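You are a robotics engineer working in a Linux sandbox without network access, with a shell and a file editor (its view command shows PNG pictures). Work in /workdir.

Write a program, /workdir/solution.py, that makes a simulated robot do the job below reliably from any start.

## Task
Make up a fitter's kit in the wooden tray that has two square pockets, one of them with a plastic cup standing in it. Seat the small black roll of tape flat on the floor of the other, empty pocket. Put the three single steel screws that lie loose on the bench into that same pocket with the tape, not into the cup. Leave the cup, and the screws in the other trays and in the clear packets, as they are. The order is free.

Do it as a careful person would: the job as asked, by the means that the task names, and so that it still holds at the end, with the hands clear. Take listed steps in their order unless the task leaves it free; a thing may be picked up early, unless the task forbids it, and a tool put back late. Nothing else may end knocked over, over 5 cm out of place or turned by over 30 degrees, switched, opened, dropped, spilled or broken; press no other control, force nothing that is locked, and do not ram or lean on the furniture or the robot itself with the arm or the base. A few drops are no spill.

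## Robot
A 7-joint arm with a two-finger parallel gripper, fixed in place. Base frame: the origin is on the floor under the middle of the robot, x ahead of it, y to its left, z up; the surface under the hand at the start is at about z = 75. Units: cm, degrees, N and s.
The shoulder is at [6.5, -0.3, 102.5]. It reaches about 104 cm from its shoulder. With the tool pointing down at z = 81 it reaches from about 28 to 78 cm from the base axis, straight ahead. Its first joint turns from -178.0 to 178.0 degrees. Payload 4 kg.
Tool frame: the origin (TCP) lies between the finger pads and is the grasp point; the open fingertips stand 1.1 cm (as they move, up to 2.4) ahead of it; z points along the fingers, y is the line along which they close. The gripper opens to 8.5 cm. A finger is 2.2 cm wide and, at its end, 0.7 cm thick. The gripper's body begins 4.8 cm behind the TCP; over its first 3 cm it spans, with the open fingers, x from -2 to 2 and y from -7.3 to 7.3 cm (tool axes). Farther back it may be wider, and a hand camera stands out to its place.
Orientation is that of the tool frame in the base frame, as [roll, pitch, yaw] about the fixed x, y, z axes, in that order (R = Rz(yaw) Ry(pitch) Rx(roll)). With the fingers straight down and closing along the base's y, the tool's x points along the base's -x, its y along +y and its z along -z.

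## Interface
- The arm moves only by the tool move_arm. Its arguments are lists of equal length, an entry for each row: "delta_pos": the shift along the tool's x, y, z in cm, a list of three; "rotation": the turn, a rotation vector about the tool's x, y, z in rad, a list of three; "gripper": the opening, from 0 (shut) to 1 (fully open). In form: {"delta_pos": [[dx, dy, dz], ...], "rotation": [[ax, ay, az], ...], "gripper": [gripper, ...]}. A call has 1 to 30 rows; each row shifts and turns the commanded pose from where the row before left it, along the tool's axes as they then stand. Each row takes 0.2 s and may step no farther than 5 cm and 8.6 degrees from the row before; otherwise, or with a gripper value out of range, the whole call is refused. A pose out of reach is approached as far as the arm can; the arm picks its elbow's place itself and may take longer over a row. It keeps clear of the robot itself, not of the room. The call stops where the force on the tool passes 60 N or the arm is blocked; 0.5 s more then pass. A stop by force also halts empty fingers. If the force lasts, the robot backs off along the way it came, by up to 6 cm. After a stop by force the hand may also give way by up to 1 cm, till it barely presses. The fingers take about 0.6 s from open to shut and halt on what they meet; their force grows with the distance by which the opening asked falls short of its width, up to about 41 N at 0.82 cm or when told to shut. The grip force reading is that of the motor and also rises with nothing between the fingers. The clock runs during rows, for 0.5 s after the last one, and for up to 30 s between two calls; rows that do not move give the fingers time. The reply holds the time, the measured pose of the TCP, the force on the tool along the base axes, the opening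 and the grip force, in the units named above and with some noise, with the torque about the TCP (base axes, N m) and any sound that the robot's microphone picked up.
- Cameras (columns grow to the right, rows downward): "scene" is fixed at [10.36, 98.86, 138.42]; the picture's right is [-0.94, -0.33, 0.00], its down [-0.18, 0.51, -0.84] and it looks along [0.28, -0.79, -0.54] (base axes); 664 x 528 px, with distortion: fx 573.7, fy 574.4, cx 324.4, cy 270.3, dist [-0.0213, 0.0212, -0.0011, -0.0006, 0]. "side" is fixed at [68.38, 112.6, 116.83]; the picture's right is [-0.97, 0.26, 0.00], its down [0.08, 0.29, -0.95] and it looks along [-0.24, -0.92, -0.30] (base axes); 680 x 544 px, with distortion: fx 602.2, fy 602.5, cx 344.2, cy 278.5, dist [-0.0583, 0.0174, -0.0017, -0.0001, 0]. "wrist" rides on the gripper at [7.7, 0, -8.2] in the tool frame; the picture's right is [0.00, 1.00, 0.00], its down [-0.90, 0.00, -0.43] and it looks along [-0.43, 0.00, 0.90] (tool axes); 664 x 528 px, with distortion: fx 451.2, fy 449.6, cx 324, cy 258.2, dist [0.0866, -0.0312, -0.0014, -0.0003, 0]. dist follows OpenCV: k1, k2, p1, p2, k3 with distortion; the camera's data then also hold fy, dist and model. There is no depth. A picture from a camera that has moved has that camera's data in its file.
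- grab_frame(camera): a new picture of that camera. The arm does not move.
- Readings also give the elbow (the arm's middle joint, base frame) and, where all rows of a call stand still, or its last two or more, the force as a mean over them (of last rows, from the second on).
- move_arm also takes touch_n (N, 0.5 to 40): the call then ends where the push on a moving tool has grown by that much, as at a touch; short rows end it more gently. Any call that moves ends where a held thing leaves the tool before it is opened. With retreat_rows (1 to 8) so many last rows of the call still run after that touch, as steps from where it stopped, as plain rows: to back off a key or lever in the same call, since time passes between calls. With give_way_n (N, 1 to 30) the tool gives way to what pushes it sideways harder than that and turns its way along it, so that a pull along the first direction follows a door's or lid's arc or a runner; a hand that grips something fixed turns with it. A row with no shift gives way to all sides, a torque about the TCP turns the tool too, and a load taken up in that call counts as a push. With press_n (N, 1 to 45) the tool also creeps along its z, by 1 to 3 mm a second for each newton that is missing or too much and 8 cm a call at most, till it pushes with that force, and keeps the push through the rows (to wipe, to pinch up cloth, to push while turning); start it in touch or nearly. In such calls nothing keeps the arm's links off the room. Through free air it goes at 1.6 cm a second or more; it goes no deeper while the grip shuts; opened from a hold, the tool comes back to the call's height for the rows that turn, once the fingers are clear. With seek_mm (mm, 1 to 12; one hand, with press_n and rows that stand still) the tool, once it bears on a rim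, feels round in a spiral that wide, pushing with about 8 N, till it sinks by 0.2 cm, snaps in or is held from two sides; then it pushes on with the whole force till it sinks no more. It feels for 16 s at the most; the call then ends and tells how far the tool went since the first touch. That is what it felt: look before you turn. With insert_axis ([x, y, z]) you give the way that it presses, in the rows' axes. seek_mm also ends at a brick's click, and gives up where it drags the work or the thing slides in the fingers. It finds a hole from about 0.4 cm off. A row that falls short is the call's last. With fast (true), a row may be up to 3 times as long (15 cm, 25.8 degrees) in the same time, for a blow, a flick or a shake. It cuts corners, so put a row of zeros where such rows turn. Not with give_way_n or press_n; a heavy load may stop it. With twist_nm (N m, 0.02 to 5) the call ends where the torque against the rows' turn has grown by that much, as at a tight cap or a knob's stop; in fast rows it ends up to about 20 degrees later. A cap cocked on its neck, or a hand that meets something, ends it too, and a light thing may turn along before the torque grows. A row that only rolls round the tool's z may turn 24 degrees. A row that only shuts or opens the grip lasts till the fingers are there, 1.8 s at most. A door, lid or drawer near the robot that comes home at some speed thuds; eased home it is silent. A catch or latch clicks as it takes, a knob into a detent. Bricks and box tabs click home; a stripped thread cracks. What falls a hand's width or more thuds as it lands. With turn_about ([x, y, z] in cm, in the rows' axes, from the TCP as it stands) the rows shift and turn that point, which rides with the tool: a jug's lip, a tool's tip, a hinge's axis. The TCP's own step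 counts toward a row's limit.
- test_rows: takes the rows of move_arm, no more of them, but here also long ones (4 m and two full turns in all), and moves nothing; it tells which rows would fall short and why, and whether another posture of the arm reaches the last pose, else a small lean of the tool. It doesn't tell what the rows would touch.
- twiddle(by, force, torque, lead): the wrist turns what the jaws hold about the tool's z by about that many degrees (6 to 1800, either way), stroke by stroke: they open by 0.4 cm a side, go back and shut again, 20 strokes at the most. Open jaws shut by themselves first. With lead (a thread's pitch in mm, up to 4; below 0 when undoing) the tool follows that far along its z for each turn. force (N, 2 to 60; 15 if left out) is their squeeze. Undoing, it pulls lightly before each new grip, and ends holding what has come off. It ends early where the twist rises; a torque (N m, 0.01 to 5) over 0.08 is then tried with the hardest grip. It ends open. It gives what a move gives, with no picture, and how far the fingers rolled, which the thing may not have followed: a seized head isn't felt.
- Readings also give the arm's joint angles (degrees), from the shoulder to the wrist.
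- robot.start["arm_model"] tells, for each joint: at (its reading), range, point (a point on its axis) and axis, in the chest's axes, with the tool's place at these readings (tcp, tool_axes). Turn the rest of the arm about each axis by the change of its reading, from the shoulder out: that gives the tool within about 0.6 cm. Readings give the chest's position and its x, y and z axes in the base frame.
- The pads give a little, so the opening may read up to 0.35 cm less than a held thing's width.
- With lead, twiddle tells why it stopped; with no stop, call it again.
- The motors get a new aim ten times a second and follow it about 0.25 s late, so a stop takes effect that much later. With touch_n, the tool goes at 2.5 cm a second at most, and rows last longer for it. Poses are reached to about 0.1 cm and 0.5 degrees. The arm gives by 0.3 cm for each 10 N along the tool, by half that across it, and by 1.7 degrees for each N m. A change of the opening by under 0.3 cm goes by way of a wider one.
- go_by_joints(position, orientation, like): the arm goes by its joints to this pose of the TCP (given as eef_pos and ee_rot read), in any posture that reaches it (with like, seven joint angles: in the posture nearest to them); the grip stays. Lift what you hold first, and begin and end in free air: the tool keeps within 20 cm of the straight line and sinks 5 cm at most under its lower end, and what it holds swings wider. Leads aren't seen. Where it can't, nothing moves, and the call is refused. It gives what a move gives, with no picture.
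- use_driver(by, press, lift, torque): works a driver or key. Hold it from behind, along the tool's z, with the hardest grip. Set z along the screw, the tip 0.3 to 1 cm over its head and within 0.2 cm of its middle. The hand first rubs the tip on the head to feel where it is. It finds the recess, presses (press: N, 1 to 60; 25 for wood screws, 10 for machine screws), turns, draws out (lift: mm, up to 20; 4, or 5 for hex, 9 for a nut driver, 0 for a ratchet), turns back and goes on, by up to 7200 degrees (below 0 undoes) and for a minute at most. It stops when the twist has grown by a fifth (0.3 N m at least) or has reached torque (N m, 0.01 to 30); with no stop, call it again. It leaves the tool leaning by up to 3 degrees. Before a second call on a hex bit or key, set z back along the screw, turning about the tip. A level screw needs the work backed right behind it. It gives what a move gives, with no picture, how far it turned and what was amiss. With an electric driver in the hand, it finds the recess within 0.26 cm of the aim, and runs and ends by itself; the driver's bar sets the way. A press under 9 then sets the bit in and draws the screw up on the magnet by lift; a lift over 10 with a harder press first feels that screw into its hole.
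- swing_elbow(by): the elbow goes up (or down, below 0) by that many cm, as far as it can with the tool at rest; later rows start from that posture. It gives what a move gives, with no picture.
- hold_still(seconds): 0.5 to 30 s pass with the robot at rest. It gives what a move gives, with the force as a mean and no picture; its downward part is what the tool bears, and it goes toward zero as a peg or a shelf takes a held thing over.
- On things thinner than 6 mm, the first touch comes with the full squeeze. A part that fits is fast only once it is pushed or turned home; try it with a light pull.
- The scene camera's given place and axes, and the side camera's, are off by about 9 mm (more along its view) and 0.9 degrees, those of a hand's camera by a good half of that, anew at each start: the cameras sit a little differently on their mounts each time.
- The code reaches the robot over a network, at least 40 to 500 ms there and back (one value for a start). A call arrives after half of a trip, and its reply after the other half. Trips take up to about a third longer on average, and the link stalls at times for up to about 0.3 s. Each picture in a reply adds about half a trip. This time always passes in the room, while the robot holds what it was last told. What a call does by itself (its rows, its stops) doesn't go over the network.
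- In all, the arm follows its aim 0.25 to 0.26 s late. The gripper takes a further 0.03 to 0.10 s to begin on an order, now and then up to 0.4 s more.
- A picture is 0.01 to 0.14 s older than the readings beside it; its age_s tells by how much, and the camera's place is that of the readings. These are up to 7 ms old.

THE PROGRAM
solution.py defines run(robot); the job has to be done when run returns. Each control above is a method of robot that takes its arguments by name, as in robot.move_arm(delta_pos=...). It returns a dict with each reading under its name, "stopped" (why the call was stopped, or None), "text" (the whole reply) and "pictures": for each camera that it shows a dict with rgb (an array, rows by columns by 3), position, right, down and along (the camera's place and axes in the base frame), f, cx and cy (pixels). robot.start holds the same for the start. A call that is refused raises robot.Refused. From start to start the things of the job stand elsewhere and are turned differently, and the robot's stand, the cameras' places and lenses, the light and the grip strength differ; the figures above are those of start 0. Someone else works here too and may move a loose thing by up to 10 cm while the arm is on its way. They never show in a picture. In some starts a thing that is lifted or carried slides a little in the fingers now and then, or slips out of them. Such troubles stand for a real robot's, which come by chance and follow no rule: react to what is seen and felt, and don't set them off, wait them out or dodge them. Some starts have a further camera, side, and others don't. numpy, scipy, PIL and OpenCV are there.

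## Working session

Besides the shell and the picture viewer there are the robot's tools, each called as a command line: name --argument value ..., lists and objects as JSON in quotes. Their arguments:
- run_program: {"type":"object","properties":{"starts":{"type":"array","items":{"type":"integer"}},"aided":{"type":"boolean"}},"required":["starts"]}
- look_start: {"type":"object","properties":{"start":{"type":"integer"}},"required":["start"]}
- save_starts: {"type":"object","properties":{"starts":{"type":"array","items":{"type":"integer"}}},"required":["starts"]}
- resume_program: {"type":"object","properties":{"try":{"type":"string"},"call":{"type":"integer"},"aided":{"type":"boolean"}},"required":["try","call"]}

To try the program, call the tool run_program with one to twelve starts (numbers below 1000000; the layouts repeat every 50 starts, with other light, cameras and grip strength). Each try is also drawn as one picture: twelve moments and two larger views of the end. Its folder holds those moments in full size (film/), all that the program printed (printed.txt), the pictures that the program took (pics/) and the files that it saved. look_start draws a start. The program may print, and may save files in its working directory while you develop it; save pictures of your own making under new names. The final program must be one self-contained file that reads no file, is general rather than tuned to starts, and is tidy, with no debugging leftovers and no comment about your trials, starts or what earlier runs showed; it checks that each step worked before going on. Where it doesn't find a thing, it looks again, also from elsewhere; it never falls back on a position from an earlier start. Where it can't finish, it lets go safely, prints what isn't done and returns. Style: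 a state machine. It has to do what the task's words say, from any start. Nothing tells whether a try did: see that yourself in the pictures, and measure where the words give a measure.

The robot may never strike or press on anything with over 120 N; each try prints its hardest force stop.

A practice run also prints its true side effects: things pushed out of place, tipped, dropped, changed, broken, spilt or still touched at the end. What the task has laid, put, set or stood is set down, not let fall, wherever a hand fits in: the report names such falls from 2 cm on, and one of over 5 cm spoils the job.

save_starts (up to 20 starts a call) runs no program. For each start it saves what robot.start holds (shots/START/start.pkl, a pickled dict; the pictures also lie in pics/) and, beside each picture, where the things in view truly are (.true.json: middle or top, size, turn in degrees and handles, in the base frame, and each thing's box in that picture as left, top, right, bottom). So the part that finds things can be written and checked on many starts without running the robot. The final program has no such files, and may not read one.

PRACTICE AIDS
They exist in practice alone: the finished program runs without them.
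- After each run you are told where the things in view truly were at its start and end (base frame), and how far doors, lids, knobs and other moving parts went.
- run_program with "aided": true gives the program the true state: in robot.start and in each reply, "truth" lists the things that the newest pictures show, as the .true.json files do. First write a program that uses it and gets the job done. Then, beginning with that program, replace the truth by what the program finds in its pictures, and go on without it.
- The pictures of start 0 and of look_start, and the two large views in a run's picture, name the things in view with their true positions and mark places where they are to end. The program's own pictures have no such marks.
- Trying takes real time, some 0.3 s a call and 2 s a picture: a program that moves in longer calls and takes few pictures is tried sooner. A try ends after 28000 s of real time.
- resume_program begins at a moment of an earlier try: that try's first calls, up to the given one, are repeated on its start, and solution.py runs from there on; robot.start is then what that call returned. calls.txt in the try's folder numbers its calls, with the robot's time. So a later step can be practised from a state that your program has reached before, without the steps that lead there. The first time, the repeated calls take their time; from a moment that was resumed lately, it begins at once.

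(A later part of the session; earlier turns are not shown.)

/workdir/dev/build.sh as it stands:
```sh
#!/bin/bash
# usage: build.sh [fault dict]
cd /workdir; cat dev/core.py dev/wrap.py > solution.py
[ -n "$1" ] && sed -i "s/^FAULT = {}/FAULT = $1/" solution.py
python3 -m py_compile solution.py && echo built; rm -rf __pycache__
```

run_program --starts '[648,627,612,647,600,601,602,603,604,605]'

```text
start 648: the program ran to its end; ended at 265 s after 121 calls; force stops 0; side effects: none; picture: runs/038_start648/film.png
truly, at the start (base frame, cm): black insulating tape middle [33.3, 46.7, 75.9], turned -99.0 degrees; screw middle [37.6, 48.2, 75.2], turned -96.0 degrees; screw middle [23.2, 43.5, 75.2], turned 66.0 degrees; screw middle [44.4, 30.9, 75.2], turned -80.0 degrees; spare phone middle [31.4, 23.2, 75.5], turned -82.0 degrees; blanking plate middle [45.4, 27.4, 76.8], turned 180.0 degrees; blanking plate middle [51.8, 28.5, 78.2], turned -97.0 degrees; blanking plate middle [50.3, 27.7, 76.6], turned 37.0 degrees; blanking plate middle [50.6, 25.0, 76.5], turned -180.0 degrees; earbud case lid middle [39.9, 13.2, 77.4], turned to -0.0 degrees (shut 0.0, open 100.0); green bottle cap middle [49.1, 21.2, 76.2], turned -90.0 degrees; earbud case middle [39.9, 13.4, 76.0], turned -42.0 degrees; blanking plate middle [54.2, 28.9, 76.4], turned -96.0 degrees; fennel sachet middle [50.5, 21.1, 75.4], its own corners [[46.4, 24.6, 75.4], [46.4, 17.6, 75.4], [54.5, 17.6, 75.4], [54.5, 24.6, 75.4]], 100% lying open; blanking plate middle [57.6, 26.1, 77.4], turned 152.0 degrees; socket insert middle [57.1, 27.2, 76.0], turned 7.0 degrees
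truly, at the end (base frame, cm): black insulating tape middle [80.0, 12.4, 76.6], turned -147.0 degrees; divided wooden tray near part top [81.4, 12.7, 75.7], turned 11.0 degrees; screw middle [83.9, 13.3, 75.9], turned -79.0 degrees; screw middle [83.9, 13.3, 76.3], turned -80.0 degrees; screw middle [83.0, 13.2, 75.9], turned -100.0 degrees; divided wooden tray middle [85.7, 13.5, 77.9], turned 11.0 degrees; plastic cup middle [90.3, 14.4, 79.5], turned -90.0 degrees; screw tray middle [79.8, 27.7, 77.9], turned -29.0 degrees; oil bottle cap middle [62.4, 15.5, 76.6], turned 111.0 degrees; clear wrapper middle [65.9, 24.4, 75.6], its own corners [[62.2, 24.5, 75.6], [66.6, 20.7, 76.4], [69.8, 24.1, 75.3], [65.3, 28.1, 76.2]], 100% lying open; small oil bottle middle [60.3, 14.7, 76.5], turned 111.0 degrees; pink string middle [62.2, 19.1, 75.4]; blanking plate middle [98.3, 17.4, 76.5], turned 32.0 degrees; blanking plate middle [100.5, 10.8, 76.1], turned 149.0 degrees; blanking plate middle [100.4, 15.3, 75.5], turned 8.0 degrees; piano switch rocker middle [72.5, 34.2, 76.6], turned to -0.0 degrees (shut 0.0, open 10.0)
truly, parts that move: earbud case lid turns from 0 (shut) to 100 (open) degrees: -0 at the start, -0 to -0 on the way, -0 at the end; piano switch rocker turns from 0 (shut) to 10 (open) degrees: 0 at the start, 0 to 0 on the way, -0 at the end; piano switch rocker turns from 0 (shut) to 10 (open) degrees: 0 at the start, 0 to 0 on the way, 0 at the end; piano switch rocker turns from 0 (shut) to 10 (open) degrees: 0 at the start, 0 to 0 on the way, 0 at the end; piano switch rocker turns from 0 (shut) to 10 (open) degrees: -0 at the start, -0 to -0 on the way, -0 at the end

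start 627: the program ran to its end; ended at 276 s after 123 calls; force stops 0; side effects: none; picture: runs/038_start627/film.png
truly, at the start (base frame, cm): black insulating tape middle [27.1, 50.0, 75.9], turned -52.0 degrees; screw middle [30.0, 61.9, 75.2], turned 16.0 degrees; screw middle [30.0, 58.6, 75.2], turned 180.0 degrees; screw middle [36.3, 30.1, 75.2], turned 129.0 degrees; blanking plate middle [45.4, 27.4, 76.8], turned 180.0 degrees; spare phone middle [31.4, 23.2, 75.5], turned -82.0 degrees; blanking plate middle [51.8, 28.5, 78.2], turned -97.0 degrees; blanking plate middle [50.3, 27.7, 76.6], turned 37.0 degrees; blanking plate middle [50.6, 25.0, 76.5], turned -180.0 degrees; green bottle cap middle [49.1, 21.2, 76.2], turned -90.0 degrees; blanking plate middle [54.2, 28.9, 76.4], turned -97.0 degrees; earbud case lid middle [39.9, 13.2, 77.4], turned to -0.0 degrees (shut 0.0, open 100.0); fennel sachet middle [50.5, 21.1, 75.4], its own corners [[46.4, 24.6, 75.4], [46.4, 17.6, 75.4], [54.5, 17.6, 75.4], [54.5, 24.6, 75.4]], 100% lying open; earbud case middle [39.9, 13.3, 76.0], turned -42.0 degrees; blanking plate middle [57.6, 26.1, 77.4], turned 152.0 degrees; socket insert middle [57.1, 27.2, 76.0], turned 7.0 degrees
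truly, at the end (base frame, cm): black insulating tape middle [80.2, 12.5, 76.6], turned -107.0 degrees; divided wooden tray near part top [81.5, 12.7, 75.7], turned 11.0 degrees; screw middle [84.7, 13.4, 75.9], turned -89.0 degrees; screw middle [83.6, 13.1, 75.9], turned 102.0 degrees; screw middle [84.0, 13.1, 75.9], turned 93.0 degrees; divided wooden tray middle [85.8, 13.5, 77.9], turned 11.0 degrees; plastic cup middle [90.4, 14.5, 79.5], turned -90.0 degrees; screw tray middle [79.8, 27.7, 77.9], turned -29.0 degrees; oil bottle cap middle [62.4, 15.5, 76.6], turned 111.0 degrees; clear wrapper middle [66.0, 24.4, 75.6], its own corners [[62.2, 24.5, 75.6], [66.6, 20.7, 76.4], [69.8, 24.1, 75.3], [65.3, 28.0, 76.2]], 100% lying open; blanking plate middle [98.3, 17.4, 76.5], turned 32.0 degrees; small oil bottle middle [60.3, 14.6, 76.5], turned 111.0 degrees; pink string middle [62.2, 19.1, 75.4]; blanking plate middle [100.5, 10.8, 76.1], turned 149.0 degrees; blanking plate middle [100.4, 15.3, 75.5], turned 8.0 degrees; blanking plate middle [102.4, 13.2, 76.5], turned -32.0 degrees
truly, parts that move: earbud case lid turns from 0 (shut) to 100 (open) degrees: -0 at the start, -0 to -0 on the way, -0 at the end; piano switch rocker turns from 0 (shut) to 10 (open) degrees: 0 at the start, 0 to 0 on the way, 0 at the end; piano switch rocker turns from 0 (shut) to 10 (open) degrees: 0 at the start, 0 to 0 on the way, 0 at the end; piano switch rocker turns from 0 (shut) to 10 (open) degrees: -0 at the start, -0 to -0 on the way, 0 at the end

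start 612: the program ran to its end; ended at 238 s after 121 calls; force stops 0; side effects: none; picture: runs/038_start612/film.png
truly, at the start (base frame, cm): black insulating tape middle [42.7, 33.9, 75.9], turned -133.0 degrees; divided wooden tray near part top [81.5, 12.7, 75.7], turned 11.0 degrees; screw middle [29.9, 57.4, 75.2], turned -44.0 degrees; screw middle [43.3, 64.2, 75.2], turned 3.0 degrees; screw middle [30.9, 48.9, 75.2], turned -122.0 degrees; spare phone middle [31.4, 23.2, 75.5], turned -82.0 degrees; blanking plate middle [45.4, 27.4, 76.8], turned 180.0 degrees; blanking plate middle [51.8, 28.5, 78.2], turned -97.0 degrees; blanking plate middle [50.3, 27.7, 76.6], turned 37.0 degrees; earbud case lid middle [39.9, 13.2, 77.4], turned to -0.0 degrees (shut 0.0, open 100.0); blanking plate middle [50.6, 25.0, 76.5], turned -180.0 degrees; green bottle cap middle [49.1, 21.2, 76.2], turned -90.0 degrees; earbud case middle [39.9, 13.4, 76.0], turned -42.0 degrees; blanking plate middle [54.2, 28.9, 76.4], turned -96.0 degrees; fennel sachet middle [50.5, 21.1, 75.4], its own corners [[46.4, 24.6, 75.4], [46.4, 17.6, 75.4], [54.5, 17.6, 75.4], [54.5, 24.6, 75.4]], 100% lying open; blanking plate middle [57.6, 26.1, 77.4], turned 152.0 degrees
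truly, at the end (base frame, cm): black insulating tape middle [79.9, 12.5, 76.6], turned -167.0 degrees; divided wooden tray near part top [81.4, 12.8, 75.7], turned 11.0 degrees; screw middle [83.3, 13.2, 75.9], turned -82.0 degrees; screw middle [82.9, 13.3, 75.9], turned -91.0 degrees; screw middle [84.1, 13.2, 75.9], turned 102.0 degrees; divided wooden tray middle [85.7, 13.6, 77.9], turned 11.0 degrees; plastic cup middle [90.3, 14.5, 79.5], turned -90.0 degrees; screw tray middle [79.8, 27.7, 77.9], turned -29.0 degrees; oil bottle cap middle [62.4, 15.5, 76.6], turned 111.0 degrees; clear wrapper middle [65.9, 24.4, 75.6], its own corners [[62.2, 24.5, 75.6], [66.6, 20.7, 76.4], [69.8, 24.1, 75.3], [65.3, 28.1, 76.2]], 100% lying open; blanking plate middle [98.3, 17.4, 76.5], turned 32.0 degrees; small oil bottle middle [60.3, 14.7, 76.5], turned 111.0 degrees; pink string middle [62.2, 19.1, 75.4]; blanking plate middle [100.5, 10.8, 76.1], turned 149.0 degrees; blanking plate middle [100.4, 15.3, 75.5], turned 8.0 degrees; blanking plate middle [102.4, 13.2, 76.5], turned -32.0 degrees
truly, parts that move: earbud case lid turns from 0 (shut) to 100 (open) degrees: -0 at the start, -0 to -0 on the way, -0 at the end; piano switch rocker turns from 0 (shut) to 10 (open) degrees: 0 at the start, 0 to 0 on the way, -0 at the end

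start 647: the program ran to its end; ended at 249 s after 120 calls; force stops 1, the hardest at 69 N; side effects: none; picture: runs/038_start647/film.png
truly, at the start (base frame, cm): black insulating tape middle [40.7, 31.4, 75.9], turned -82.0 degrees; divided wooden tray near part top [81.5, 7.7, 75.7], turned 11.0 degrees; screw middle [35.4, 39.1, 75.2], turned 147.0 degrees; screw middle [29.9, 44.0, 75.2], turned 101.0 degrees; screw middle [23.3, 29.9, 75.2], turned 58.0 degrees; spare phone middle [31.4, 18.2, 75.5], turned -82.0 degrees
truly, at the end (base frame, cm): black insulating tape middle [80.1, 7.5, 76.6], turned -113.0 degrees; divided wooden tray near part top [81.5, 7.7, 75.7], turned 11.0 degrees; screw middle [83.6, 8.1, 75.9], turned 94.0 degrees; screw middle [84.7, 8.3, 75.9], turned 92.0 degrees; screw middle [84.1, 8.5, 75.9], turned -81.0 degrees; divided wooden tray middle [85.8, 8.6, 77.9], turned 11.0 degrees; plastic cup middle [90.4, 9.5, 79.5], turned -90.0 degrees; screw tray middle [79.8, 22.7, 77.9], turned -29.0 degrees; oil bottle cap middle [62.4, 10.5, 76.6], turned 111.0 degrees; clear wrapper middle [66.0, 19.4, 75.6], its own corners [[62.2, 19.5, 75.6], [66.6, 15.7, 76.4], [69.8, 19.1, 75.3], [65.3, 23.0, 76.2]], 100% lying open; blanking plate middle [98.3, 12.4, 76.5], turned 32.0 degrees; small oil bottle middle [60.3, 9.6, 76.5], turned 111.0 degrees; pink string middle [62.2, 14.1, 75.4]; blanking plate middle [100.5, 5.8, 76.1], turned 149.0 degrees; blanking plate middle [100.4, 10.3, 75.5], turned 8.0 degrees; piano switch rocker middle [72.5, 29.2, 76.6], turned to -0.0 degrees (shut 0.0, open 10.0)
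truly, parts that move: piano switch rocker turns from 0 (shut) to 10 (open) degrees: 0 at the start, 0 to 0 on the way, -0 at the end; earbud case lid turns from 0 (shut) to 100 (open) degrees: -0 at the start, -0 to -0 on the way, -0 at the end; piano switch rocker turns from 0 (shut) to 10 (open) degrees: 0 at the start, 0 to 0 on the way, 0 at the end; piano switch rocker turns from 0 (shut) to 10 (open) degrees: -0 at the start, -0 to -0 on the way, -0 at the end

start 600: the program ran to its end; ended at 217 s after 111 calls; force stops 0; side effects: none; picture: runs/038_start600/film.png
truly, at the start (base frame, cm): black insulating tape middle [24.2, 48.2, 75.9], turned 8.0 degrees; screw middle [37.6, 54.6, 75.2], turned -146.0 degrees; screw middle [33.1, 55.1, 75.2], turned -72.0 degrees; screw middle [25.8, 33.5, 75.2], turned -175.0 degrees; earbud case lid middle [39.9, 13.2, 77.4], turned to -0.0 degrees (shut 0.0, open 100.0); earbud case middle [39.9, 13.3, 76.0], turned -42.0 degrees; black phone middle [49.9, 10.1, 75.9], turned -71.0 degrees; green bottle cap middle [49.1, 21.2, 76.2], turned -90.0 degrees; blanking plate middle [45.4, 27.4, 76.8], turned 180.0 degrees; fennel sachet middle [50.5, 21.1, 75.4], its own corners [[46.4, 24.6, 75.4], [46.4, 17.6, 75.4], [54.5, 17.6, 75.4], [54.5, 24.6, 75.4]], 100% lying open; blanking plate middle [50.6, 25.0, 76.5], turned -180.0 degrees; blanking plate middle [51.8, 28.5, 78.2], turned -97.0 degrees; blanking plate middle [50.3, 27.7, 76.6], turned 37.0 degrees; small oil bottle middle [60.3, 14.6, 76.5], turned 111.0 degrees; spare phone middle [31.4, 23.2, 75.5], turned -82.0 degrees; blanking plate middle [57.6, 26.1, 77.4], turned 152.0 degrees
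truly, at the end (base frame, cm): black insulating tape middle [80.0, 13.0, 76.6], turned -53.0 degrees; divided wooden tray near part top [81.4, 13.0, 75.7], turned 10.0 degrees; screw middle [84.6, 13.4, 75.9], turned 94.0 degrees; screw middle [84.1, 13.7, 75.9], turned -81.0 degrees; screw middle [83.5, 13.4, 75.9], turned 100.0 degrees; divided wooden tray middle [85.7, 13.8, 77.9], turned 10.0 degrees; plastic cup middle [90.4, 14.6, 79.5], turned -92.0 degrees; screw tray middle [79.8, 27.7, 77.9], turned -29.0 degrees; oil bottle cap middle [62.4, 15.5, 76.6], turned 111.0 degrees; clear wrapper middle [66.0, 24.4, 75.6], its own corners [[62.2, 24.5, 75.6], [66.6, 20.7, 76.4], [69.8, 24.1, 75.3], [65.3, 28.0, 76.2]], 100% lying open; blanking plate middle [98.3, 17.4, 76.5], turned 32.0 degrees; small oil bottle middle [60.3, 14.6, 76.5], turned 111.0 degrees; pink string middle [62.2, 19.1, 75.4]; blanking plate middle [100.5, 10.8, 76.1], turned 149.0 degrees; blanking plate middle [100.4, 15.3, 75.5], turned 8.0 degrees; piano switch rocker middle [72.5, 34.2, 76.6], turned to -0.0 degrees (shut 0.0, open 10.0)
truly, parts that move: earbud case lid turns from 0 (shut) to 100 (open) degrees: -0 at the start, -0 to -0 on the way, -0 at the end; piano switch rocker turns from 0 (shut) to 10 (open) degrees: 0 at the start, 0 to 0 on the way, 0 at the end; piano switch rocker turns from 0 (shut) to 10 (open) degrees: 0 at the start, 0 to 0 on the way, 0 at the end; piano switch rocker turns from 0 (shut) to 10 (open) degrees: -0 at the start, -0 to -0 on the way, -0 at the end

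start 601: the program ran to its end; ended at 252 s after 135 calls; force stops 0; side effects: none; picture: runs/038_start601/film.png
truly, at the start (base frame, cm): black insulating tape middle [39.3, 55.1, 75.9], turned 117.0 degrees; divided wooden tray near part top [81.5, 12.7, 75.7], turned 11.0 degrees; screw middle [25.4, 30.6, 75.2], turned 2.0 degrees; screw middle [28.4, 34.7, 75.2], turned -29.0 degrees; screw middle [33.1, 52.9, 75.2], turned 39.0 degrees; spare phone middle [31.4, 23.2, 75.5], turned -82.0 degrees
truly, at the end (base frame, cm): black insulating tape middle [80.0, 12.7, 76.6], turned 69.0 degrees; divided wooden tray near part top [81.4, 13.0, 75.7], turned 10.0 degrees; screw middle [82.8, 13.7, 75.9], turned -101.0 degrees; screw middle [83.7, 13.5, 75.9], turned -87.0 degrees; screw middle [84.2, 13.6, 75.9], turned -81.0 degrees; divided wooden tray middle [85.7, 13.8, 77.9], turned 10.0 degrees; plastic cup middle [90.3, 14.6, 79.5], turned -91.0 degrees; screw tray middle [79.8, 27.7, 77.9], turned -29.0 degrees; oil bottle cap middle [62.4, 15.5, 76.6], turned 111.0 degrees; clear wrapper middle [66.0, 24.4, 75.6], its own corners [[62.2, 24.5, 75.6], [66.6, 20.7, 76.4], [69.8, 24.1, 75.3], [65.3, 28.0, 76.2]], 100% lying open; blanking plate middle [98.3, 17.4, 76.5], turned 32.0 degrees; small oil bottle middle [60.3, 14.6, 76.5], turned 111.0 degrees; pink string middle [62.2, 19.1, 75.4]; blanking plate middle [100.5, 10.8, 76.1], turned 149.0 degrees; blanking plate middle [100.4, 15.3, 75.5], turned 8.0 degrees; piano switch rocker middle [72.5, 34.2, 76.6], turned to -0.0 degrees (shut 0.0, open 10.0)
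truly, parts that move: piano switch rocker turns from 0 (shut) to 10 (open) degrees: 0 at the start, 0 to 0 on the way, -0 at the end; piano switch rocker turns from 0 (shut) to 10 (open) degrees: 0 at the start, 0 to 0 on the way, 0 at the end; piano switch rocker turns from 0 (shut) to 10 (open) degrees: 0 at the start, 0 to 0 on the way, 0 at the end; earbud case lid turns from 0 (shut) to 100 (open) degrees: -0 at the start, -0 to -0 on the way, -0 at the end

start 602: the program ran to its end; ended at 311 s after 170 calls; force stops 0; side effects: none; picture: runs/038_start602/film.png
truly, at the start (base frame, cm): black insulating tape middle [41.1, 60.2, 75.9], turned -136.0 degrees; screw middle [40.7, 66.5, 75.2], turned 170.0 degrees; screw middle [42.7, 78.2, 75.2], turned 117.0 degrees; screw middle [43.2, 53.7, 75.2], turned 90.0 degrees; spare phone middle [36.4, 28.2, 75.5], turned -82.0 degrees
truly, at the end (base frame, cm): black insulating tape middle [84.8, 17.5, 76.6], turned -138.0 degrees; divided wooden tray near part top [86.3, 17.8, 75.7], turned 11.0 degrees; screw middle [88.7, 18.3, 75.9], turned 106.0 degrees; screw middle [88.1, 18.1, 75.9], turned 114.0 degrees; screw middle [89.2, 18.4, 75.9], turned 98.0 degrees; divided wooden tray middle [90.5, 18.6, 77.9], turned 11.0 degrees; plastic cup middle [95.2, 19.5, 79.5], turned -90.0 degrees; screw tray middle [84.8, 32.7, 77.9], turned -29.0 degrees; oil bottle cap middle [67.4, 20.5, 76.6], turned 111.0 degrees; clear wrapper middle [71.0, 29.4, 75.6], its own corners [[67.2, 29.5, 75.6], [71.6, 25.7, 76.4], [74.8, 29.1, 75.3], [70.3, 33.0, 76.2]], 100% lying open; small oil bottle middle [65.3, 19.6, 76.5], turned 111.0 degrees; pink string middle [67.2, 24.1, 75.4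]; blanking plate middle [103.3, 22.4, 76.5], turned 32.0 degrees; blanking plate middle [105.5, 15.8, 76.1], turned 149.0 degrees; blanking plate middle [105.4, 20.3, 75.5], turned 8.0 degrees; piano switch middle [76.5, 39.3, 76.4], turned -94.0 degrees
truly, parts that move: piano switch rocker turns from 0 (shut) to 10 (open) degrees: 0 at the start, 0 to 0 on the way, 0 at the end; earbud case lid turns from 0 (shut) to 100 (open) degrees: -0 at the start, -0 to -0 on the way, -0 at the end; piano switch rocker turns from 0 (shut) to 10 (open) degrees: 0 at the start, 0 to 0 on the way, 0 at the end; piano switch rocker turns from 0 (shut) to 10 (open) degrees: 0 at the start, 0 to 0 on the way, 0 at the end; piano switch rocker turns from 0 (shut) to 10 (open) degrees: 0 at the start, 0 to 0 on the way, 0 at the end

start 603: the program ran to its end; ended at 289 s after 157 calls; force stops 0; side effects: none; picture: runs/038_start603/film.png
truly, at the start (base frame, cm): black insulating tape middle [34.3, 43.2, 75.9], turned -146.0 degrees; screw middle [45.6, 40.8, 75.2], turned 89.0 degrees; screw middle [37.8, 73.6, 75.2], turned 58.0 degrees; screw middle [48.7, 65.4, 75.2], turned -92.0 degrees; spare phone middle [36.4, 28.2, 75.5], turned -82.0 degrees; blanking plate middle [50.4, 32.4, 76.8], turned 180.0 degrees; earbud case lid middle [44.9, 18.2, 77.4], turned to -0.0 degrees (shut 0.0, open 100.0); earbud case middle [44.9, 18.4, 76.0], turned -42.0 degrees; blanking plate middle [56.8, 33.5, 78.2], turned -97.0 degrees; blanking plate middle [55.3, 32.7, 76.6], turned 37.0 degrees; green bottle cap middle [54.1, 26.2, 76.2], turned -90.0 degrees; blanking plate middle [55.6, 30.0, 76.5], turned -180.0 degrees; fennel sachet middle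 [55.5, 26.1, 75.4], its own corners [[51.4, 29.6, 75.4], [51.4, 22.6, 75.4], [59.5, 22.6, 75.4], [59.5, 29.6, 75.4]], 100% lying open; blanking plate middle [59.2, 33.9, 76.4], turned -96.0 degrees
truly, at the end (base frame, cm): black insulating tape middle [84.7, 17.4, 76.6], turned 167.0 degrees; divided wooden tray near part top [86.2, 17.6, 75.7], turned 11.0 degrees; screw middle [89.2, 18.2, 75.9], turned 100.0 degrees; screw middle [88.1, 18.0, 75.9], turned -85.0 degrees; screw middle [88.6, 18.1, 75.9], turned -77.0 degrees; divided wooden tray middle [90.5, 18.4, 77.9], turned 11.0 degrees; plastic cup middle [95.2, 19.4, 79.5], turned -90.0 degrees; screw tray middle [84.8, 32.7, 77.9], turned -29.0 degrees; oil bottle cap middle [67.4, 20.5, 76.6], turned 111.0 degrees; clear wrapper middle [70.9, 29.4, 75.6], its own corners [[67.2, 29.5, 75.6], [71.6, 25.7, 76.4], [74.8, 29.1, 75.3], [70.3, 33.1, 76.2]], 100% lying open; small oil bottle middle [65.3, 19.7, 76.5], turned 111.0 degrees; pink string middle [67.2, 24.1, 75.4]; blanking plate middle [103.3, 22.4, 76.5], turned 32.0 degrees; blanking plate middle [105.5, 15.8, 76.1], turned 149.0 degrees; blanking plate middle [105.4, 20.3, 75.5], turned 8.0 degrees; piano switch rocker middle [77.5, 39.2, 76.6], turned to -0.0 degrees (shut 0.0, open 10.0)
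truly, parts that move: earbud case lid turns from 0 (shut) to 100 (open) degrees: -0 at the start, -0 to -0 on the way, -0 at the end; piano switch rocker turns from 0 (shut) to 10 (open) degrees: 0 at the start, 0 to 0 on the way, -0 at the end; piano switch rocker turns from 0 (shut) to 10 (open) degrees: 0 at the start, 0 to 0 on the way, 0 at the end; piano switch rocker turns from 0 (shut) to 10 (open) degrees: 0 at the start, 0 to 0 on the way, 0 at the end

start 604: the program ran to its end; ended at 239 s after 123 calls; force stops 0; side effects: none; picture: runs/038_start604/film.png
truly, at the start (base frame, cm): black insulating tape middle [30.2, 47.3, 75.9], turned -148.0 degrees; screw middle [44.6, 47.0, 75.2], turned -26.0 degrees; screw middle [37.0, 31.0, 75.2], turned -102.0 degrees; screw middle [28.4, 33.2, 75.2], turned -98.0 degrees; spare phone middle [31.4, 23.2, 75.5], turned -82.0 degrees; blanking plate middle [45.4, 27.4, 76.8], turned 180.0 degrees; blanking plate middle [51.8, 28.5, 78.2], turned -97.0 degrees; blanking plate middle [50.3, 27.7, 76.6], turned 37.0 degrees; earbud case lid middle [39.9, 13.2, 77.4], turned to -0.0 degrees (shut 0.0, open 100.0); blanking plate middle [50.6, 25.0, 76.5], turned -180.0 degrees
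truly, at the end (base frame, cm): black insulating tape middle [80.1, 12.6, 76.6], turned -139.0 degrees; divided wooden tray near part top [81.4, 12.8, 75.7], turned 11.0 degrees; screw middle [83.7, 13.2, 75.9], turned -87.0 degrees; screw middle [83.2, 13.5, 75.9], turned -94.0 degrees; screw middle [84.2, 13.4, 75.9], turned -79.0 degrees; divided wooden tray middle [85.7, 13.6, 77.9], turned 11.0 degrees; plastic cup middle [90.3, 14.5, 79.5], turned -90.0 degrees; screw tray middle [79.8, 27.7, 77.9], turned -29.0 degrees; oil bottle cap middle [62.4, 15.5, 76.6], turned 111.0 degrees; clear wrapper middle [66.0, 24.4, 75.6], its own corners [[62.2, 24.5, 75.6], [66.6, 20.7, 76.4], [69.8, 24.1, 75.3], [65.3, 28.0, 76.2]], 100% lying open; blanking plate middle [98.3, 17.4, 76.5], turned 32.0 degrees; pink string middle [62.2, 19.1, 75.4]; small oil bottle middle [60.3, 14.6, 76.5], turned 111.0 degrees; blanking plate middle [100.5, 10.8, 76.1], turned 149.0 degrees; blanking plate middle [100.4, 15.3, 75.5], turned 8.0 degrees; piano switch rocker middle [72.5, 34.2, 76.6], turned to -0.0 degrees (shut 0.0, open 10.0)
truly, parts that move: earbud case lid turns from 0 (shut) to 100 (open) degrees: -0 at the start, -0 to -0 on the way, -0 at the end; piano switch rocker turns from 0 (shut) to 10 (open) degrees: 0 at the start, 0 to 0 on the way, 0 at the end; piano switch rocker turns from 0 (shut) to 10 (open) degrees: 0 at the start, 0 to 0 on the way, 0 at the end; piano switch rocker turns from 0 (shut) to 10 (open) degrees: -0 at the start, -0 to -0 on the way, -0 at the end; piano switch rocker turns from 0 (shut) to 10 (open) degrees: -0 at the start, -0 to -0 on the way, -0 at the end

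start 605: the program ran to its end; ended at 273 s after 142 calls; force stops 0; side effects: none; picture: runs/038_start605/film.png
truly, at the start (base frame, cm): black insulating tape middle [30.1, 56.3, 75.9], turned -156.0 degrees; screw middle [49.9, 61.5, 75.2], turned 126.0 degrees; screw middle [33.5, 70.2, 75.2], turned 48.0 degrees; screw middle [38.9, 43.2, 75.2], turned 157.0 degrees; spare phone middle [36.4, 23.2, 75.5], turned -82.0 degrees
truly, at the end (base frame, cm): black insulating tape middle [84.9, 11.9, 76.6], turned 154.0 degrees; divided wooden tray near part top [86.4, 12.3, 75.7], turned 12.0 degrees; screw middle [89.3, 12.9, 75.9], turned 100.0 degrees; screw middle [88.2, 12.7, 75.9], turned -85.0 degrees; screw middle [88.8, 12.8, 75.9], turned 104.0 degrees; divided wooden tray middle [90.7, 13.2, 77.9], turned 12.0 degrees; plastic cup middle [95.3, 14.2, 79.5], turned -89.0 degrees; screw tray middle [84.8, 27.7, 77.9], turned -29.0 degrees; oil bottle cap middle [67.4, 15.5, 76.6], turned 111.0 degrees; clear wrapper middle [71.0, 24.4, 75.6], its own corners [[67.2, 24.5, 75.6], [71.6, 20.7, 76.4], [74.8, 24.1, 75.3], [70.3, 28.0, 76.2]], 100% lying open; blanking plate middle [103.3, 17.4, 76.5], turned 32.0 degrees; small oil bottle middle [65.3, 14.6, 76.5], turned 111.0 degrees; pink string middle [67.2, 19.1, 75.4]; blanking plate middle [105.5, 10.8, 76.1], turned 149.0 degrees; blanking plate middle [105.4, 15.3, 75.5], turned 8.0 degrees; blanking plate middle [107.4, 13.2, 76.5], turned -32.0 degrees
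truly, parts that move: earbud case lid turns from 0 (shut) to 100 (open) degrees: -0 at the start, -0 to -0 on the way, -0 at the end; piano switch rocker turns from 0 (shut) to 10 (open) degrees: -0 at the start, -0 to -0 on the way, 0 at the end; piano switch rocker turns from 0 (shut) to 10 (open) degrees: 0 at the start, 0 to 0 on the way, 0 at the end; piano switch rocker turns from 0 (shut) to 10 (open) degrees: 0 at the start, 0 to 0 on the way, 0 at the end; piano switch rocker turns from 0 (shut) to 10 (open) degrees: 0 at the start, 0 to 0 on the way, 0 at the end
```

```bash
cd /workdir; cp solution.py dev/final_8d07a1cd.py; head -3 runs/038_start647/calls.txt | cut -c1-300; grep -n -i "stop\|force" runs/038_start647/calls.txt | grep -v "changed by" | cut -c1-300 | head; sed -n 20,125p runs/038_start647/calls.txt | grep -v "hold_still\|grab_frame" | cut -c1-130 | head -90
```

```text
1 5.5 s go_by_joints
2 6.4 s move_arm
3 7.9 s hold_still
20 33.1 s move_arm
23 49.6 s move_arm
26 53.3 s move_arm
27 57.2 s move_arm
28 58.9 s move_arm
29 60.4 s move_arm
30 61.3 s move_arm
31 63.2 s move_arm
32 66.3 s move_arm
33 68.0 s move_arm
36 72.3 s move_arm
37 75.3 s move_arm
39 77.8 s move_arm
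40 79.3 s move_arm
41 80.5 s move_arm
42 82.2 s move_arm
45 100.5 s move_arm
48 105.7 s move_arm
49 108.8 s move_arm
50 111.1 s move_arm
51 112.7 s move_arm
52 114.5 s move_arm
53 115.4 s move_arm
54 117.5 s move_arm
55 121.8 s move_arm
56 123.2 s move_arm
59 127.8 s move_arm
60 129.9 s move_arm
61 131.2 s move_arm
62 132.7 s move_arm
63 133.8 s move_arm
64 135.3 s move_arm
67 142.3 s move_arm
70 148.3 s move_arm
71 151.4 s move_arm
72 153.7 s move_arm
73 156.0 s move_arm
74 157.8 s move_arm
75 160.1 s move_arm
76 163.6 s move_arm
79 170.1 s move_arm
80 173.2 s move_arm
81 175.7 s move_arm
82 177.2 s move_arm
83 178.9 s move_arm
84 179.8 s move_arm
85 183.7 s move_arm
86 188.0 s move_arm
87 190.2 s move_arm
90 195.6 s move_arm
91 197.7 s move_arm
92 199.0 s move_arm
93 200.6 s move_arm
94 202.4 s move_arm
95 204.0 s move_arm
98 210.1 s move_arm
101 214.8 s move_arm
102 217.9 s move_arm
103 220.3 s move_arm
104 221.8 s move_arm
105 223.6 s move_arm
106 224.5 s move_arm
107 226.3 s move_arm
108 231.0 s move_arm
109 232.5 s move_arm
112 237.1 s move_arm
113 239.2 s move_arm
114 240.5 s move_arm
115 242.0 s move_arm
116 243.2 s move_arm
117 245.4 s move_arm
120 248.9 s move_arm
```

View /workdir/runs/038_start647/film.png

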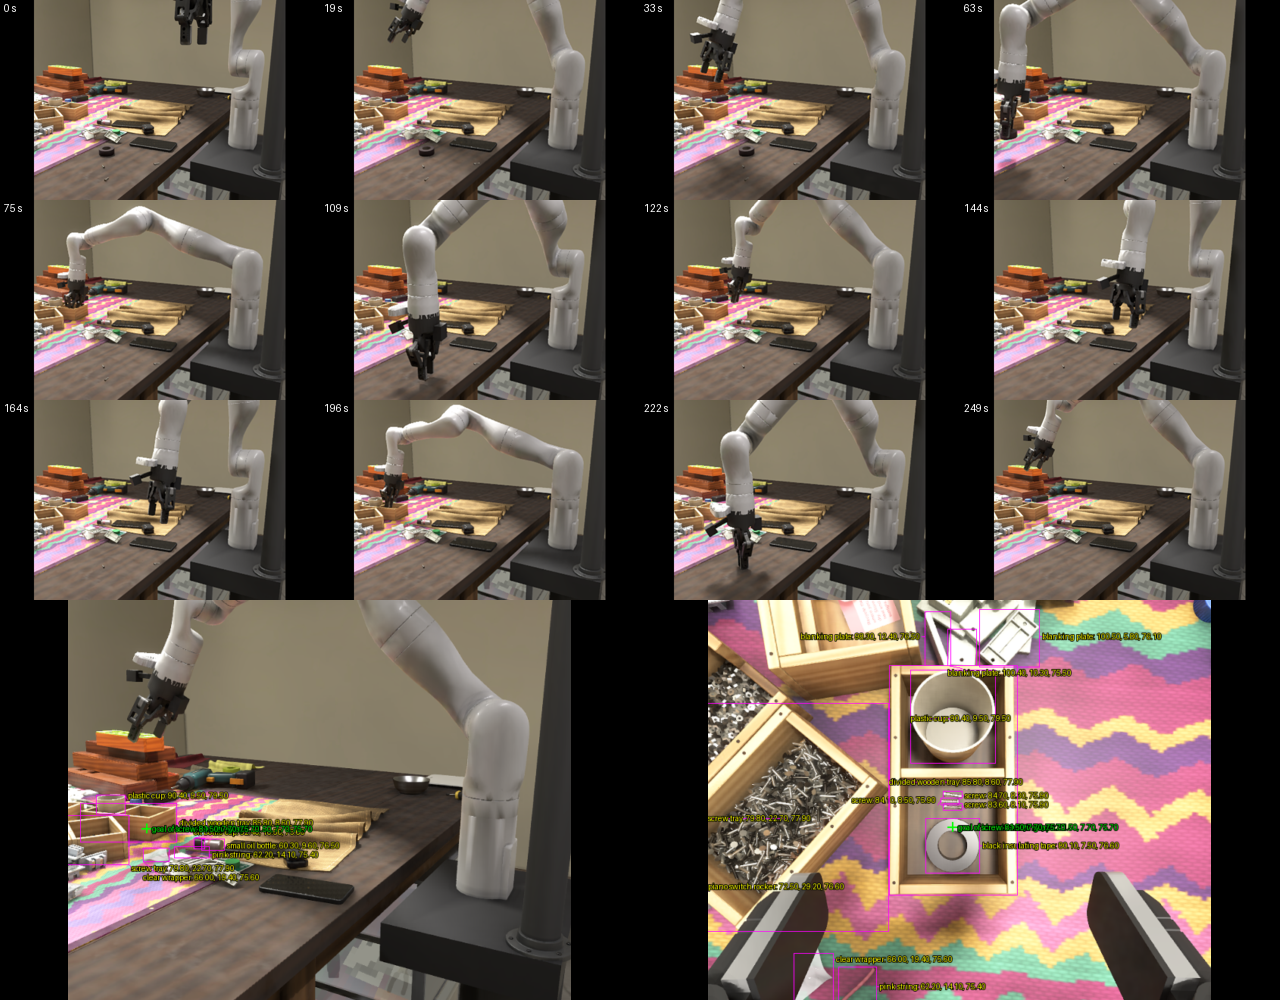

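```bash
cd /workdir; bash dev/build.sh
```

```text
built
```

run_program --starts '[647]'

```text
start 647: the program ran to its end; ended at 227 s after 111 calls; force stops 0; side effects: none; picture: runs/039_start647/film.png
truly, at the start (base frame, cm): black insulating tape middle [40.7, 31.4, 75.9], turned -82.0 degrees; divided wooden tray near part top [81.5, 7.7, 75.7], turned 11.0 degrees; screw middle [35.4, 39.1, 75.2], turned 147.0 degrees; screw middle [29.9, 44.0, 75.2], turned 101.0 degrees; screw middle [23.3, 29.9, 75.2], turned 58.0 degrees; spare phone middle [31.4, 18.2, 75.5], turned -82.0 degrees
truly, at the end (base frame, cm): black insulating tape middle [80.0, 7.8, 76.6], turned -114.0 degrees; divided wooden tray near part top [81.3, 8.1, 75.7], turned 10.0 degrees; screw middle [83.0, 8.5, 75.9], turned 106.0 degrees; screw middle [84.3, 8.7, 75.9], turned 104.0 degrees; screw middle [83.6, 8.9, 75.9], turned -78.0 degrees; divided wooden tray middle [85.6, 8.8, 77.9], turned 10.0 degrees; plastic cup middle [90.3, 9.7, 79.5], turned -91.0 degrees; screw tray middle [79.8, 22.7, 77.9], turned -29.0 degrees; oil bottle cap middle [62.4, 10.5, 76.6], turned 111.0 degrees; clear wrapper middle [66.0, 19.4, 75.6], its own corners [[62.2, 19.5, 75.6], [66.6, 15.7, 76.4], [69.8, 19.1, 75.3], [65.3, 23.0, 76.2]], 100% lying open; small oil bottle middle [60.3, 9.6, 76.5], turned 111.0 degrees; pink string middle [62.2, 14.1, 75.4]; blanking plate middle [98.3, 12.4, 76.5], turned 32.0 degrees; blanking plate middle [100.5, 5.8, 76.1], turned 149.0 degrees; blanking plate middle [100.4, 10.3, 75.5], turned 8.0 degrees; piano switch rocker middle [72.5, 29.2, 76.6], turned to -0.0 degrees (shut 0.0, open 10.0)
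truly, parts that move: piano switch rocker turns from 0 (shut) to 10 (open) degrees: 0 at the start, 0 to 0 on the way, -0 at the end; earbud case lid turns from 0 (shut) to 100 (open) degrees: -0 at the start, -0 to -0 on the way, -0 at the end; piano switch rocker turns from 0 (shut) to 10 (open) degrees: 0 at the start, 0 to 0 on the way, 0 at the end; piano switch rocker turns from 0 (shut) to 10 (open) degrees: -0 at the start, -0 to -0 on the way, -0 at the end
V | i  T c a s k | i  p c a s k | i  p c a s k | i  p c a s k | .
```

```bash
cd /workdir; r=$(ls -d runs/*_start647 | tail -1); echo $r; awk '/^INSPECT/{n++} n>=3 && n<=4' $r/trace.txt | cut -c1-210 | head -50
```

```text
runs/039_start647
INSPECT misses 0 drags 0 balks 0 searches 0 in 1
   t142 tip [22.21 27.88 86.44] err 0.65 F [1.4, 0.5, 0.3] open 8.53/0N j [ 83  13  28 132 -13  29  15]  
   view 13
  target (23.26,29.88) 58 s0.40 
SIZE_UP misses 0 drags 0 balks 0 searches 0 in 1
  obstacles 719 room 0.70
PINCH_SCREW misses 0 drags 0 balks 0 searches 0 in 1
   t148 tip [23.22 29.98 81.87] err 0.20 F [0.3, 0.4, -0.7] open 2.95/0N j [ 64  24   5 122  -3  35  91]  
   t152 tip [23.34 29.87 75.98] err 0.09 F [-0.4, -0.1, -0.3] open 2.92/0N j [ 61  32   2 125  -3  23  92] {'touch_n': 2.5} 
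   t154 tip [23.19 29.93 74.99] err 0.58 F [0.0, 0.4, -0.2] open 2.96/0N j [ 61  33   2 126  -3  21  92] {'touch_n': 2.5} stopped in row 7: the force on the tool changed by
   t156 tip [23.21 29.98 74.97] err 0.07 F [-0.8, -0.2, 3.0] open 1.78/5N j [ 62  33   2 126  -4  21  92]  
   t158 tip [23.39 29.95 81.56] err 0.16 F [-0.2, 0.7, 0.0] open 1.78/5N j [ 62  24   3 122  -1  34  90]  
CARRY misses 0 drags 0 balks 0 searches 0 in 1
   t159 tip [23.29 29.97 82.8 ] err 0.09 F [0.2, 0.1, -0.5] open 1.78/5N j [ 62  22   3 121  -1  36  90]  
   t162 tip [37.85 55.29 82.68] err 0.17 F [-0.1, 0.7, -1.1] open 1.78/5N j [ 74  46  25  80 -26  45  19]  
   t167 tip [69.65  5.58 83.18] err 0.39 F [0.5, 0.0, 0.8] open 1.78/6N j [ 22  47  34  79 -35  49  31]  
AIM misses 0 drags 0 balks 0 searches 0 in 1
   t168 tip [70.66  5.81 85.51] err 0.10 F [-0.3, -0.1, -0.1] open 1.78/5N j [ 10  37  12 102 -59  14  62]  
   view 14
  tray (81.35,7.88) 10.6 s0.73 c0.00 level 75.21 offset -0.50 mount 
SET_DOWN misses 0 drags 0 balks 0 searches 0 in 1
   t173 tip [83.37  8.15 79.1 ] err 0.20 F [-0.9, 0.3, -0.7] open 1.78/5N j [ 15  70  38  36 -40  67  18]  
   t175 tip [84.12  8.4  76.28] err 0.20 F [0.7, 0.6, 0.0] open 1.78/6N j [ 14  73  37  32 -40  67  16] {'touch_n': 2.5} 
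   t176 tip [84.09  8.44 76.32] err 0.09 F [-0.2, 0.6, 0.1] open 2.34/0N j [ 14  73  37  32 -40  67  17]  
   t178 tip [83.97  8.42 82.75] err 0.09 F [-0.1, 0.7, -0.5] open 2.34/0N j [ 13  70  37  28 -38  74  15]  
CHECK_POCKET misses 0 drags 0 balks 0 searches 0 in 1
   t180 tip [83.38  8.3  85.46] err 0.12 F [0.2, 0.5, -0.4] open 2.34/0N j [ 13  67  37  28 -37  76  15]  
   t181 tip [79.91  7.6  88.04] err 0.06 F [0.2, 0.2, -0.5] open 8.49/0N j [ 21  50  34  73 -49  40  38]  
   view 15
  sightings (35.43,39.16) 0.44 cpu 0.4
  tray (81.35,8.02) 10.3 s0.76 c0.75 level 75.21 offset -0.50 mount 
CHOOSE misses 0 drags 0 balks 0 searches 0 in 2
  target (35.43,39.16) 146 s0.44 
INSPECT misses 0 drags 0 balks 0 searches 0 in 2
   t188 tip [34.49 37.66 86.8 ] err 0.34 F [0.7, 0.0, 0.3] open 8.49/0N j [ 75  24  29 119 -34  23  33]  
   view 16
  target (35.46,39.15) 148 s0.39 
SIZE_UP misses 0 drags 0 balks 0 searches 0 in 2
  obstacles 145 room 0.70
PINCH_SCREW misses 0 drags 0 balks 0 searches 0 in 2
   t193 tip [35.25 39.32 81.87] err 0.32 F [-0.6, -0.1, 0.4] open 2.92/0N j [ 74  40  34  95 -27  53  28]  
   t196 tip [35.5  39.17 75.89] err 0.12 F [-0.4, 0.1, 0.5] open 2.92/0N j [ 71  46  30  97 -30  45  31] {'touch_n': 2.5} 
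   t198 tip [35.52 39.15 74.97] err 0.57 F [-0.9, -0.3, 0.1] open 2.92/0N j [ 71  47  29  98 -31  44  31] {'touch_n': 2.5} stopped in row 7: the force on the tool changed by
   t200 tip [35.51 39.18 74.99] err 0.09 F [0.4, 0.9, 1.3] open 1.81/6N j [ 71  46  29  98 -31  44  31]  
   t202 tip [35.49 39.07 81.52] err 0.15 F [0.3, -1.1, -0.4] open 1.81/6N j [ 73  40  32  95 -26  52  27]  
CARRY misses 0 drags 0 balks 0 searches 0 in 2
   t202 tip [35.47 39.18 82.9 ] err 0.15 F [-0.7, 0.6, 0.4] open 1.81/6N j [ 73  39  32  94 -25  54  26]  
   t204 tip [44.39 50.97 82.63] err 0.18 F [-0.6, 0.2, -0.7] open 1.81/6N j [ 70  47  31  80 -32  48  23]  
   t209 tip [69.34  5.91 82.61] err 0.28 F [0.1, 1.1, 0.3] open 1.81/6N j [ 25  48  38  80 -41  50  34]  
AIM misses 0 drags 0 balks 0 searches 0 in 2
```

```bash
cd /workdir; cat > solution.py <<'EOF'
def run(robot):
    print(robot.start['text'])
EOF
```

```text
(no output)
```

resume_program --try "038_start647" --call 73

```text
start 647: the program ran to its end; ended at 156 s after 0 calls; force stops 1, the hardest at 69 N; side effects: none; picture: runs/040_start647/film.png
truly, at the start (base frame, cm): black insulating tape middle [40.7, 31.4, 75.9], turned -82.0 degrees; divided wooden tray near part top [81.5, 7.7, 75.7], turned 11.0 degrees; screw middle [35.4, 39.1, 75.2], turned 147.0 degrees; screw middle [29.9, 44.0, 75.2], turned 101.0 degrees; screw middle [23.3, 29.9, 75.2], turned 58.0 degrees; spare phone middle [31.4, 18.2, 75.5], turned -82.0 degrees
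truly, at the end (base frame, cm): black insulating tape middle [80.1, 7.5, 76.6], turned -113.0 degrees; divided wooden tray near part top [81.5, 7.7, 75.7], turned 11.0 degrees; screw middle [35.4, 39.1, 75.2], turned 147.0 degrees; screw middle [23.3, 29.9, 75.2], turned 58.0 degrees; spare phone middle [31.4, 18.2, 75.5], turned -82.0 degrees; blanking plate middle [45.4, 22.4, 76.8], turned 180.0 degrees; earbud case middle [39.9, 8.3, 76.0], turned -42.0 degrees; earbud case lid middle [39.9, 8.2, 77.4], turned to -0.0 degrees (shut 0.0, open 100.0); blanking plate middle [50.3, 22.7, 76.6], turned 37.0 degrees; blanking plate middle [50.6, 20.0, 76.5], turned -180.0 degrees; blanking plate middle [51.8, 23.5, 78.2], turned -97.0 degrees; green bottle cap middle [49.1, 16.2, 76.2], turned -90.0 degrees; fennel sachet middle [50.5, 16.1, 75.4], its own corners [[46.4, 19.6, 75.4], [46.4, 12.6, 75.4], [54.5, 12.6, 75.4], [54.5, 19.6, 75.4]], 100% lying open; blanking plate middle [54.2, 23.9, 76.4], turned -97.0 degrees; socket insert middle [57.1, 22.2, 76.0], turned 7.0 degrees; blanking plate middle [57.6, 21.1, 77.4], turned 152.0 degrees
truly, parts that move: piano switch rocker turns from 0 (shut) to 10 (open) degrees: 0 at the start, 0 to 0 on the way, -0 at the end; earbud case lid turns from 0 (shut) to 100 (open) degrees: -0 at the start, -0 to -0 on the way, -0 at the end; piano switch rocker turns from 0 (shut) to 10 (open) degrees: 0 at the start, 0 to 0 on the way, 0 at the end; piano switch rocker turns from 0 (shut) to 10 (open) degrees: -0 at the start, -0 to -0 on the way, -0 at the end
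t: 156.0
eef_pos: [20.86, 30.94, 77.1]
ee_rot: [-179.9, -3.8, 153.4]
contact_force: [-3.3, -1.0, -0.2]
moment: [-0.07, 0.03, 0.0]
opening: 0.01
finger_force: 0.1
joint angles: [59.5, 33.9, -1.6, 125.6, -8.3, 20.9, 100.4]
elbow: [18.77, 20.04, 137.39]
joints allow a turn about the tool's z of: [340.0, -150.0]
chest position: [-0.02, 0.01, 102.48]
chest axes: [[1.0, -0.0001, 0.0002], [0.0001, 1.0, -0.0001], [-0.0002, 0.0001, 1.0]]
stops so far: 1, the hardest at 69 N
stopped in row 8: the force on the tool passed its limit at 69 N (the readings are from after the stop); the commanded pose is now the measured one
```

resume_program --try "038_start647" --call 72

```text
start 647: the program ran to its end; ended at 154 s after 0 calls; force stops 0; side effects: none; picture: runs/041_start647/film.png
truly, at the start (base frame, cm): black insulating tape middle [40.7, 31.4, 75.9], turned -82.0 degrees; divided wooden tray near part top [81.5, 7.7, 75.7], turned 11.0 degrees; screw middle [35.4, 39.1, 75.2], turned 147.0 degrees; screw middle [29.9, 44.0, 75.2], turned 101.0 degrees; screw middle [23.3, 29.9, 75.2], turned 58.0 degrees; spare phone middle [31.4, 18.2, 75.5], turned -82.0 degrees
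truly, at the end (base frame, cm): black insulating tape middle [80.1, 7.5, 76.6], turned -113.0 degrees; divided wooden tray near part top [81.5, 7.7, 75.7], turned 11.0 degrees; screw middle [35.4, 39.1, 75.2], turned 147.0 degrees; screw middle [23.3, 29.9, 75.2], turned 58.0 degrees; spare phone middle [31.4, 18.2, 75.5], turned -82.0 degrees; blanking plate middle [45.4, 22.4, 76.8], turned 180.0 degrees; earbud case middle [39.9, 8.3, 76.0], turned -42.0 degrees; earbud case lid middle [39.9, 8.2, 77.4], turned to -0.0 degrees (shut 0.0, open 100.0); blanking plate middle [50.3, 22.7, 76.6], turned 37.0 degrees; blanking plate middle [50.6, 20.0, 76.5], turned -180.0 degrees; blanking plate middle [51.8, 23.5, 78.2], turned -97.0 degrees; green bottle cap middle [49.1, 16.2, 76.2], turned -90.0 degrees; fennel sachet middle [50.5, 16.1, 75.4], its own corners [[46.4, 19.6, 75.4], [46.4, 12.6, 75.4], [54.5, 12.6, 75.4], [54.5, 19.6, 75.4]], 100% lying open; blanking plate middle [54.2, 23.9, 76.4], turned -97.0 degrees; socket insert middle [57.1, 22.2, 76.0], turned 7.0 degrees; blanking plate middle [57.6, 21.1, 77.4], turned 152.0 degrees
truly, parts that move: piano switch rocker turns from 0 (shut) to 10 (open) degrees: 0 at the start, 0 to 0 on the way, -0 at the end; earbud case lid turns from 0 (shut) to 100 (open) degrees: -0 at the start, -0 to -0 on the way, -0 at the end; piano switch rocker turns from 0 (shut) to 10 (open) degrees: 0 at the start, 0 to 0 on the way, 0 at the end; piano switch rocker turns from 0 (shut) to 10 (open) degrees: -0 at the start, -0 to -0 on the way, -0 at the end
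t: 153.7
eef_pos: [20.57, 31.23, 77.02]
ee_rot: [179.9, 0.1, 149.9]
contact_force: [-1.1, -0.1, -0.4]
moment: [-0.01, 0.01, 0.02]
opening: 0.01
finger_force: 32.3
joint angles: [69.1, 33.8, 5.7, 125.8, -8.7, 20.7, 93.6]
elbow: [15.27, 21.84, 137.39]
joints allow a turn about the tool's z of: [330.0, -160.0]
chest position: [-0.01, 0.01, 102.48]
chest axes: [[1.0, 0.0, 0.0], [0.0, 1.0, 0.0], [0.0, 0.0, 1.0]]
```

```bash
cd /workdir; cp dev/core.py solution.py; ls runs/038_start647/pics | tr '\n' ' '
```

```text
000_scene.json 000_scene.png 000_side.json 000_side.png 000_wrist.json 000_wrist.png 005_wrist.json 005_wrist.png 009_wrist.json 009_wrist.png 012_wrist.json 012_wrist.png 016_wrist.json 016_wrist.png 020_wrist.json 020_wrist.png 023_wrist.json 023_wrist.png 027_wrist.json 027_wrist.png 031_wrist.json 031_wrist.png 044_wrist.json 044_wrist.png 055_wrist.json 055_wrist.png 059_wrist.json 059_wrist.png 073_wrist.json 073_wrist.png 083_wrist.json 083_wrist.png 086_wrist.json 086_wrist.png 098_wrist.json 098_wrist.png 111_wrist.json 111_wrist.png 120_wrist.json 120_wrist.png 124_wrist.json 124_wrist.png 137_wrist.json 137_wrist.png 146_wrist.json 146_wrist.png 
```

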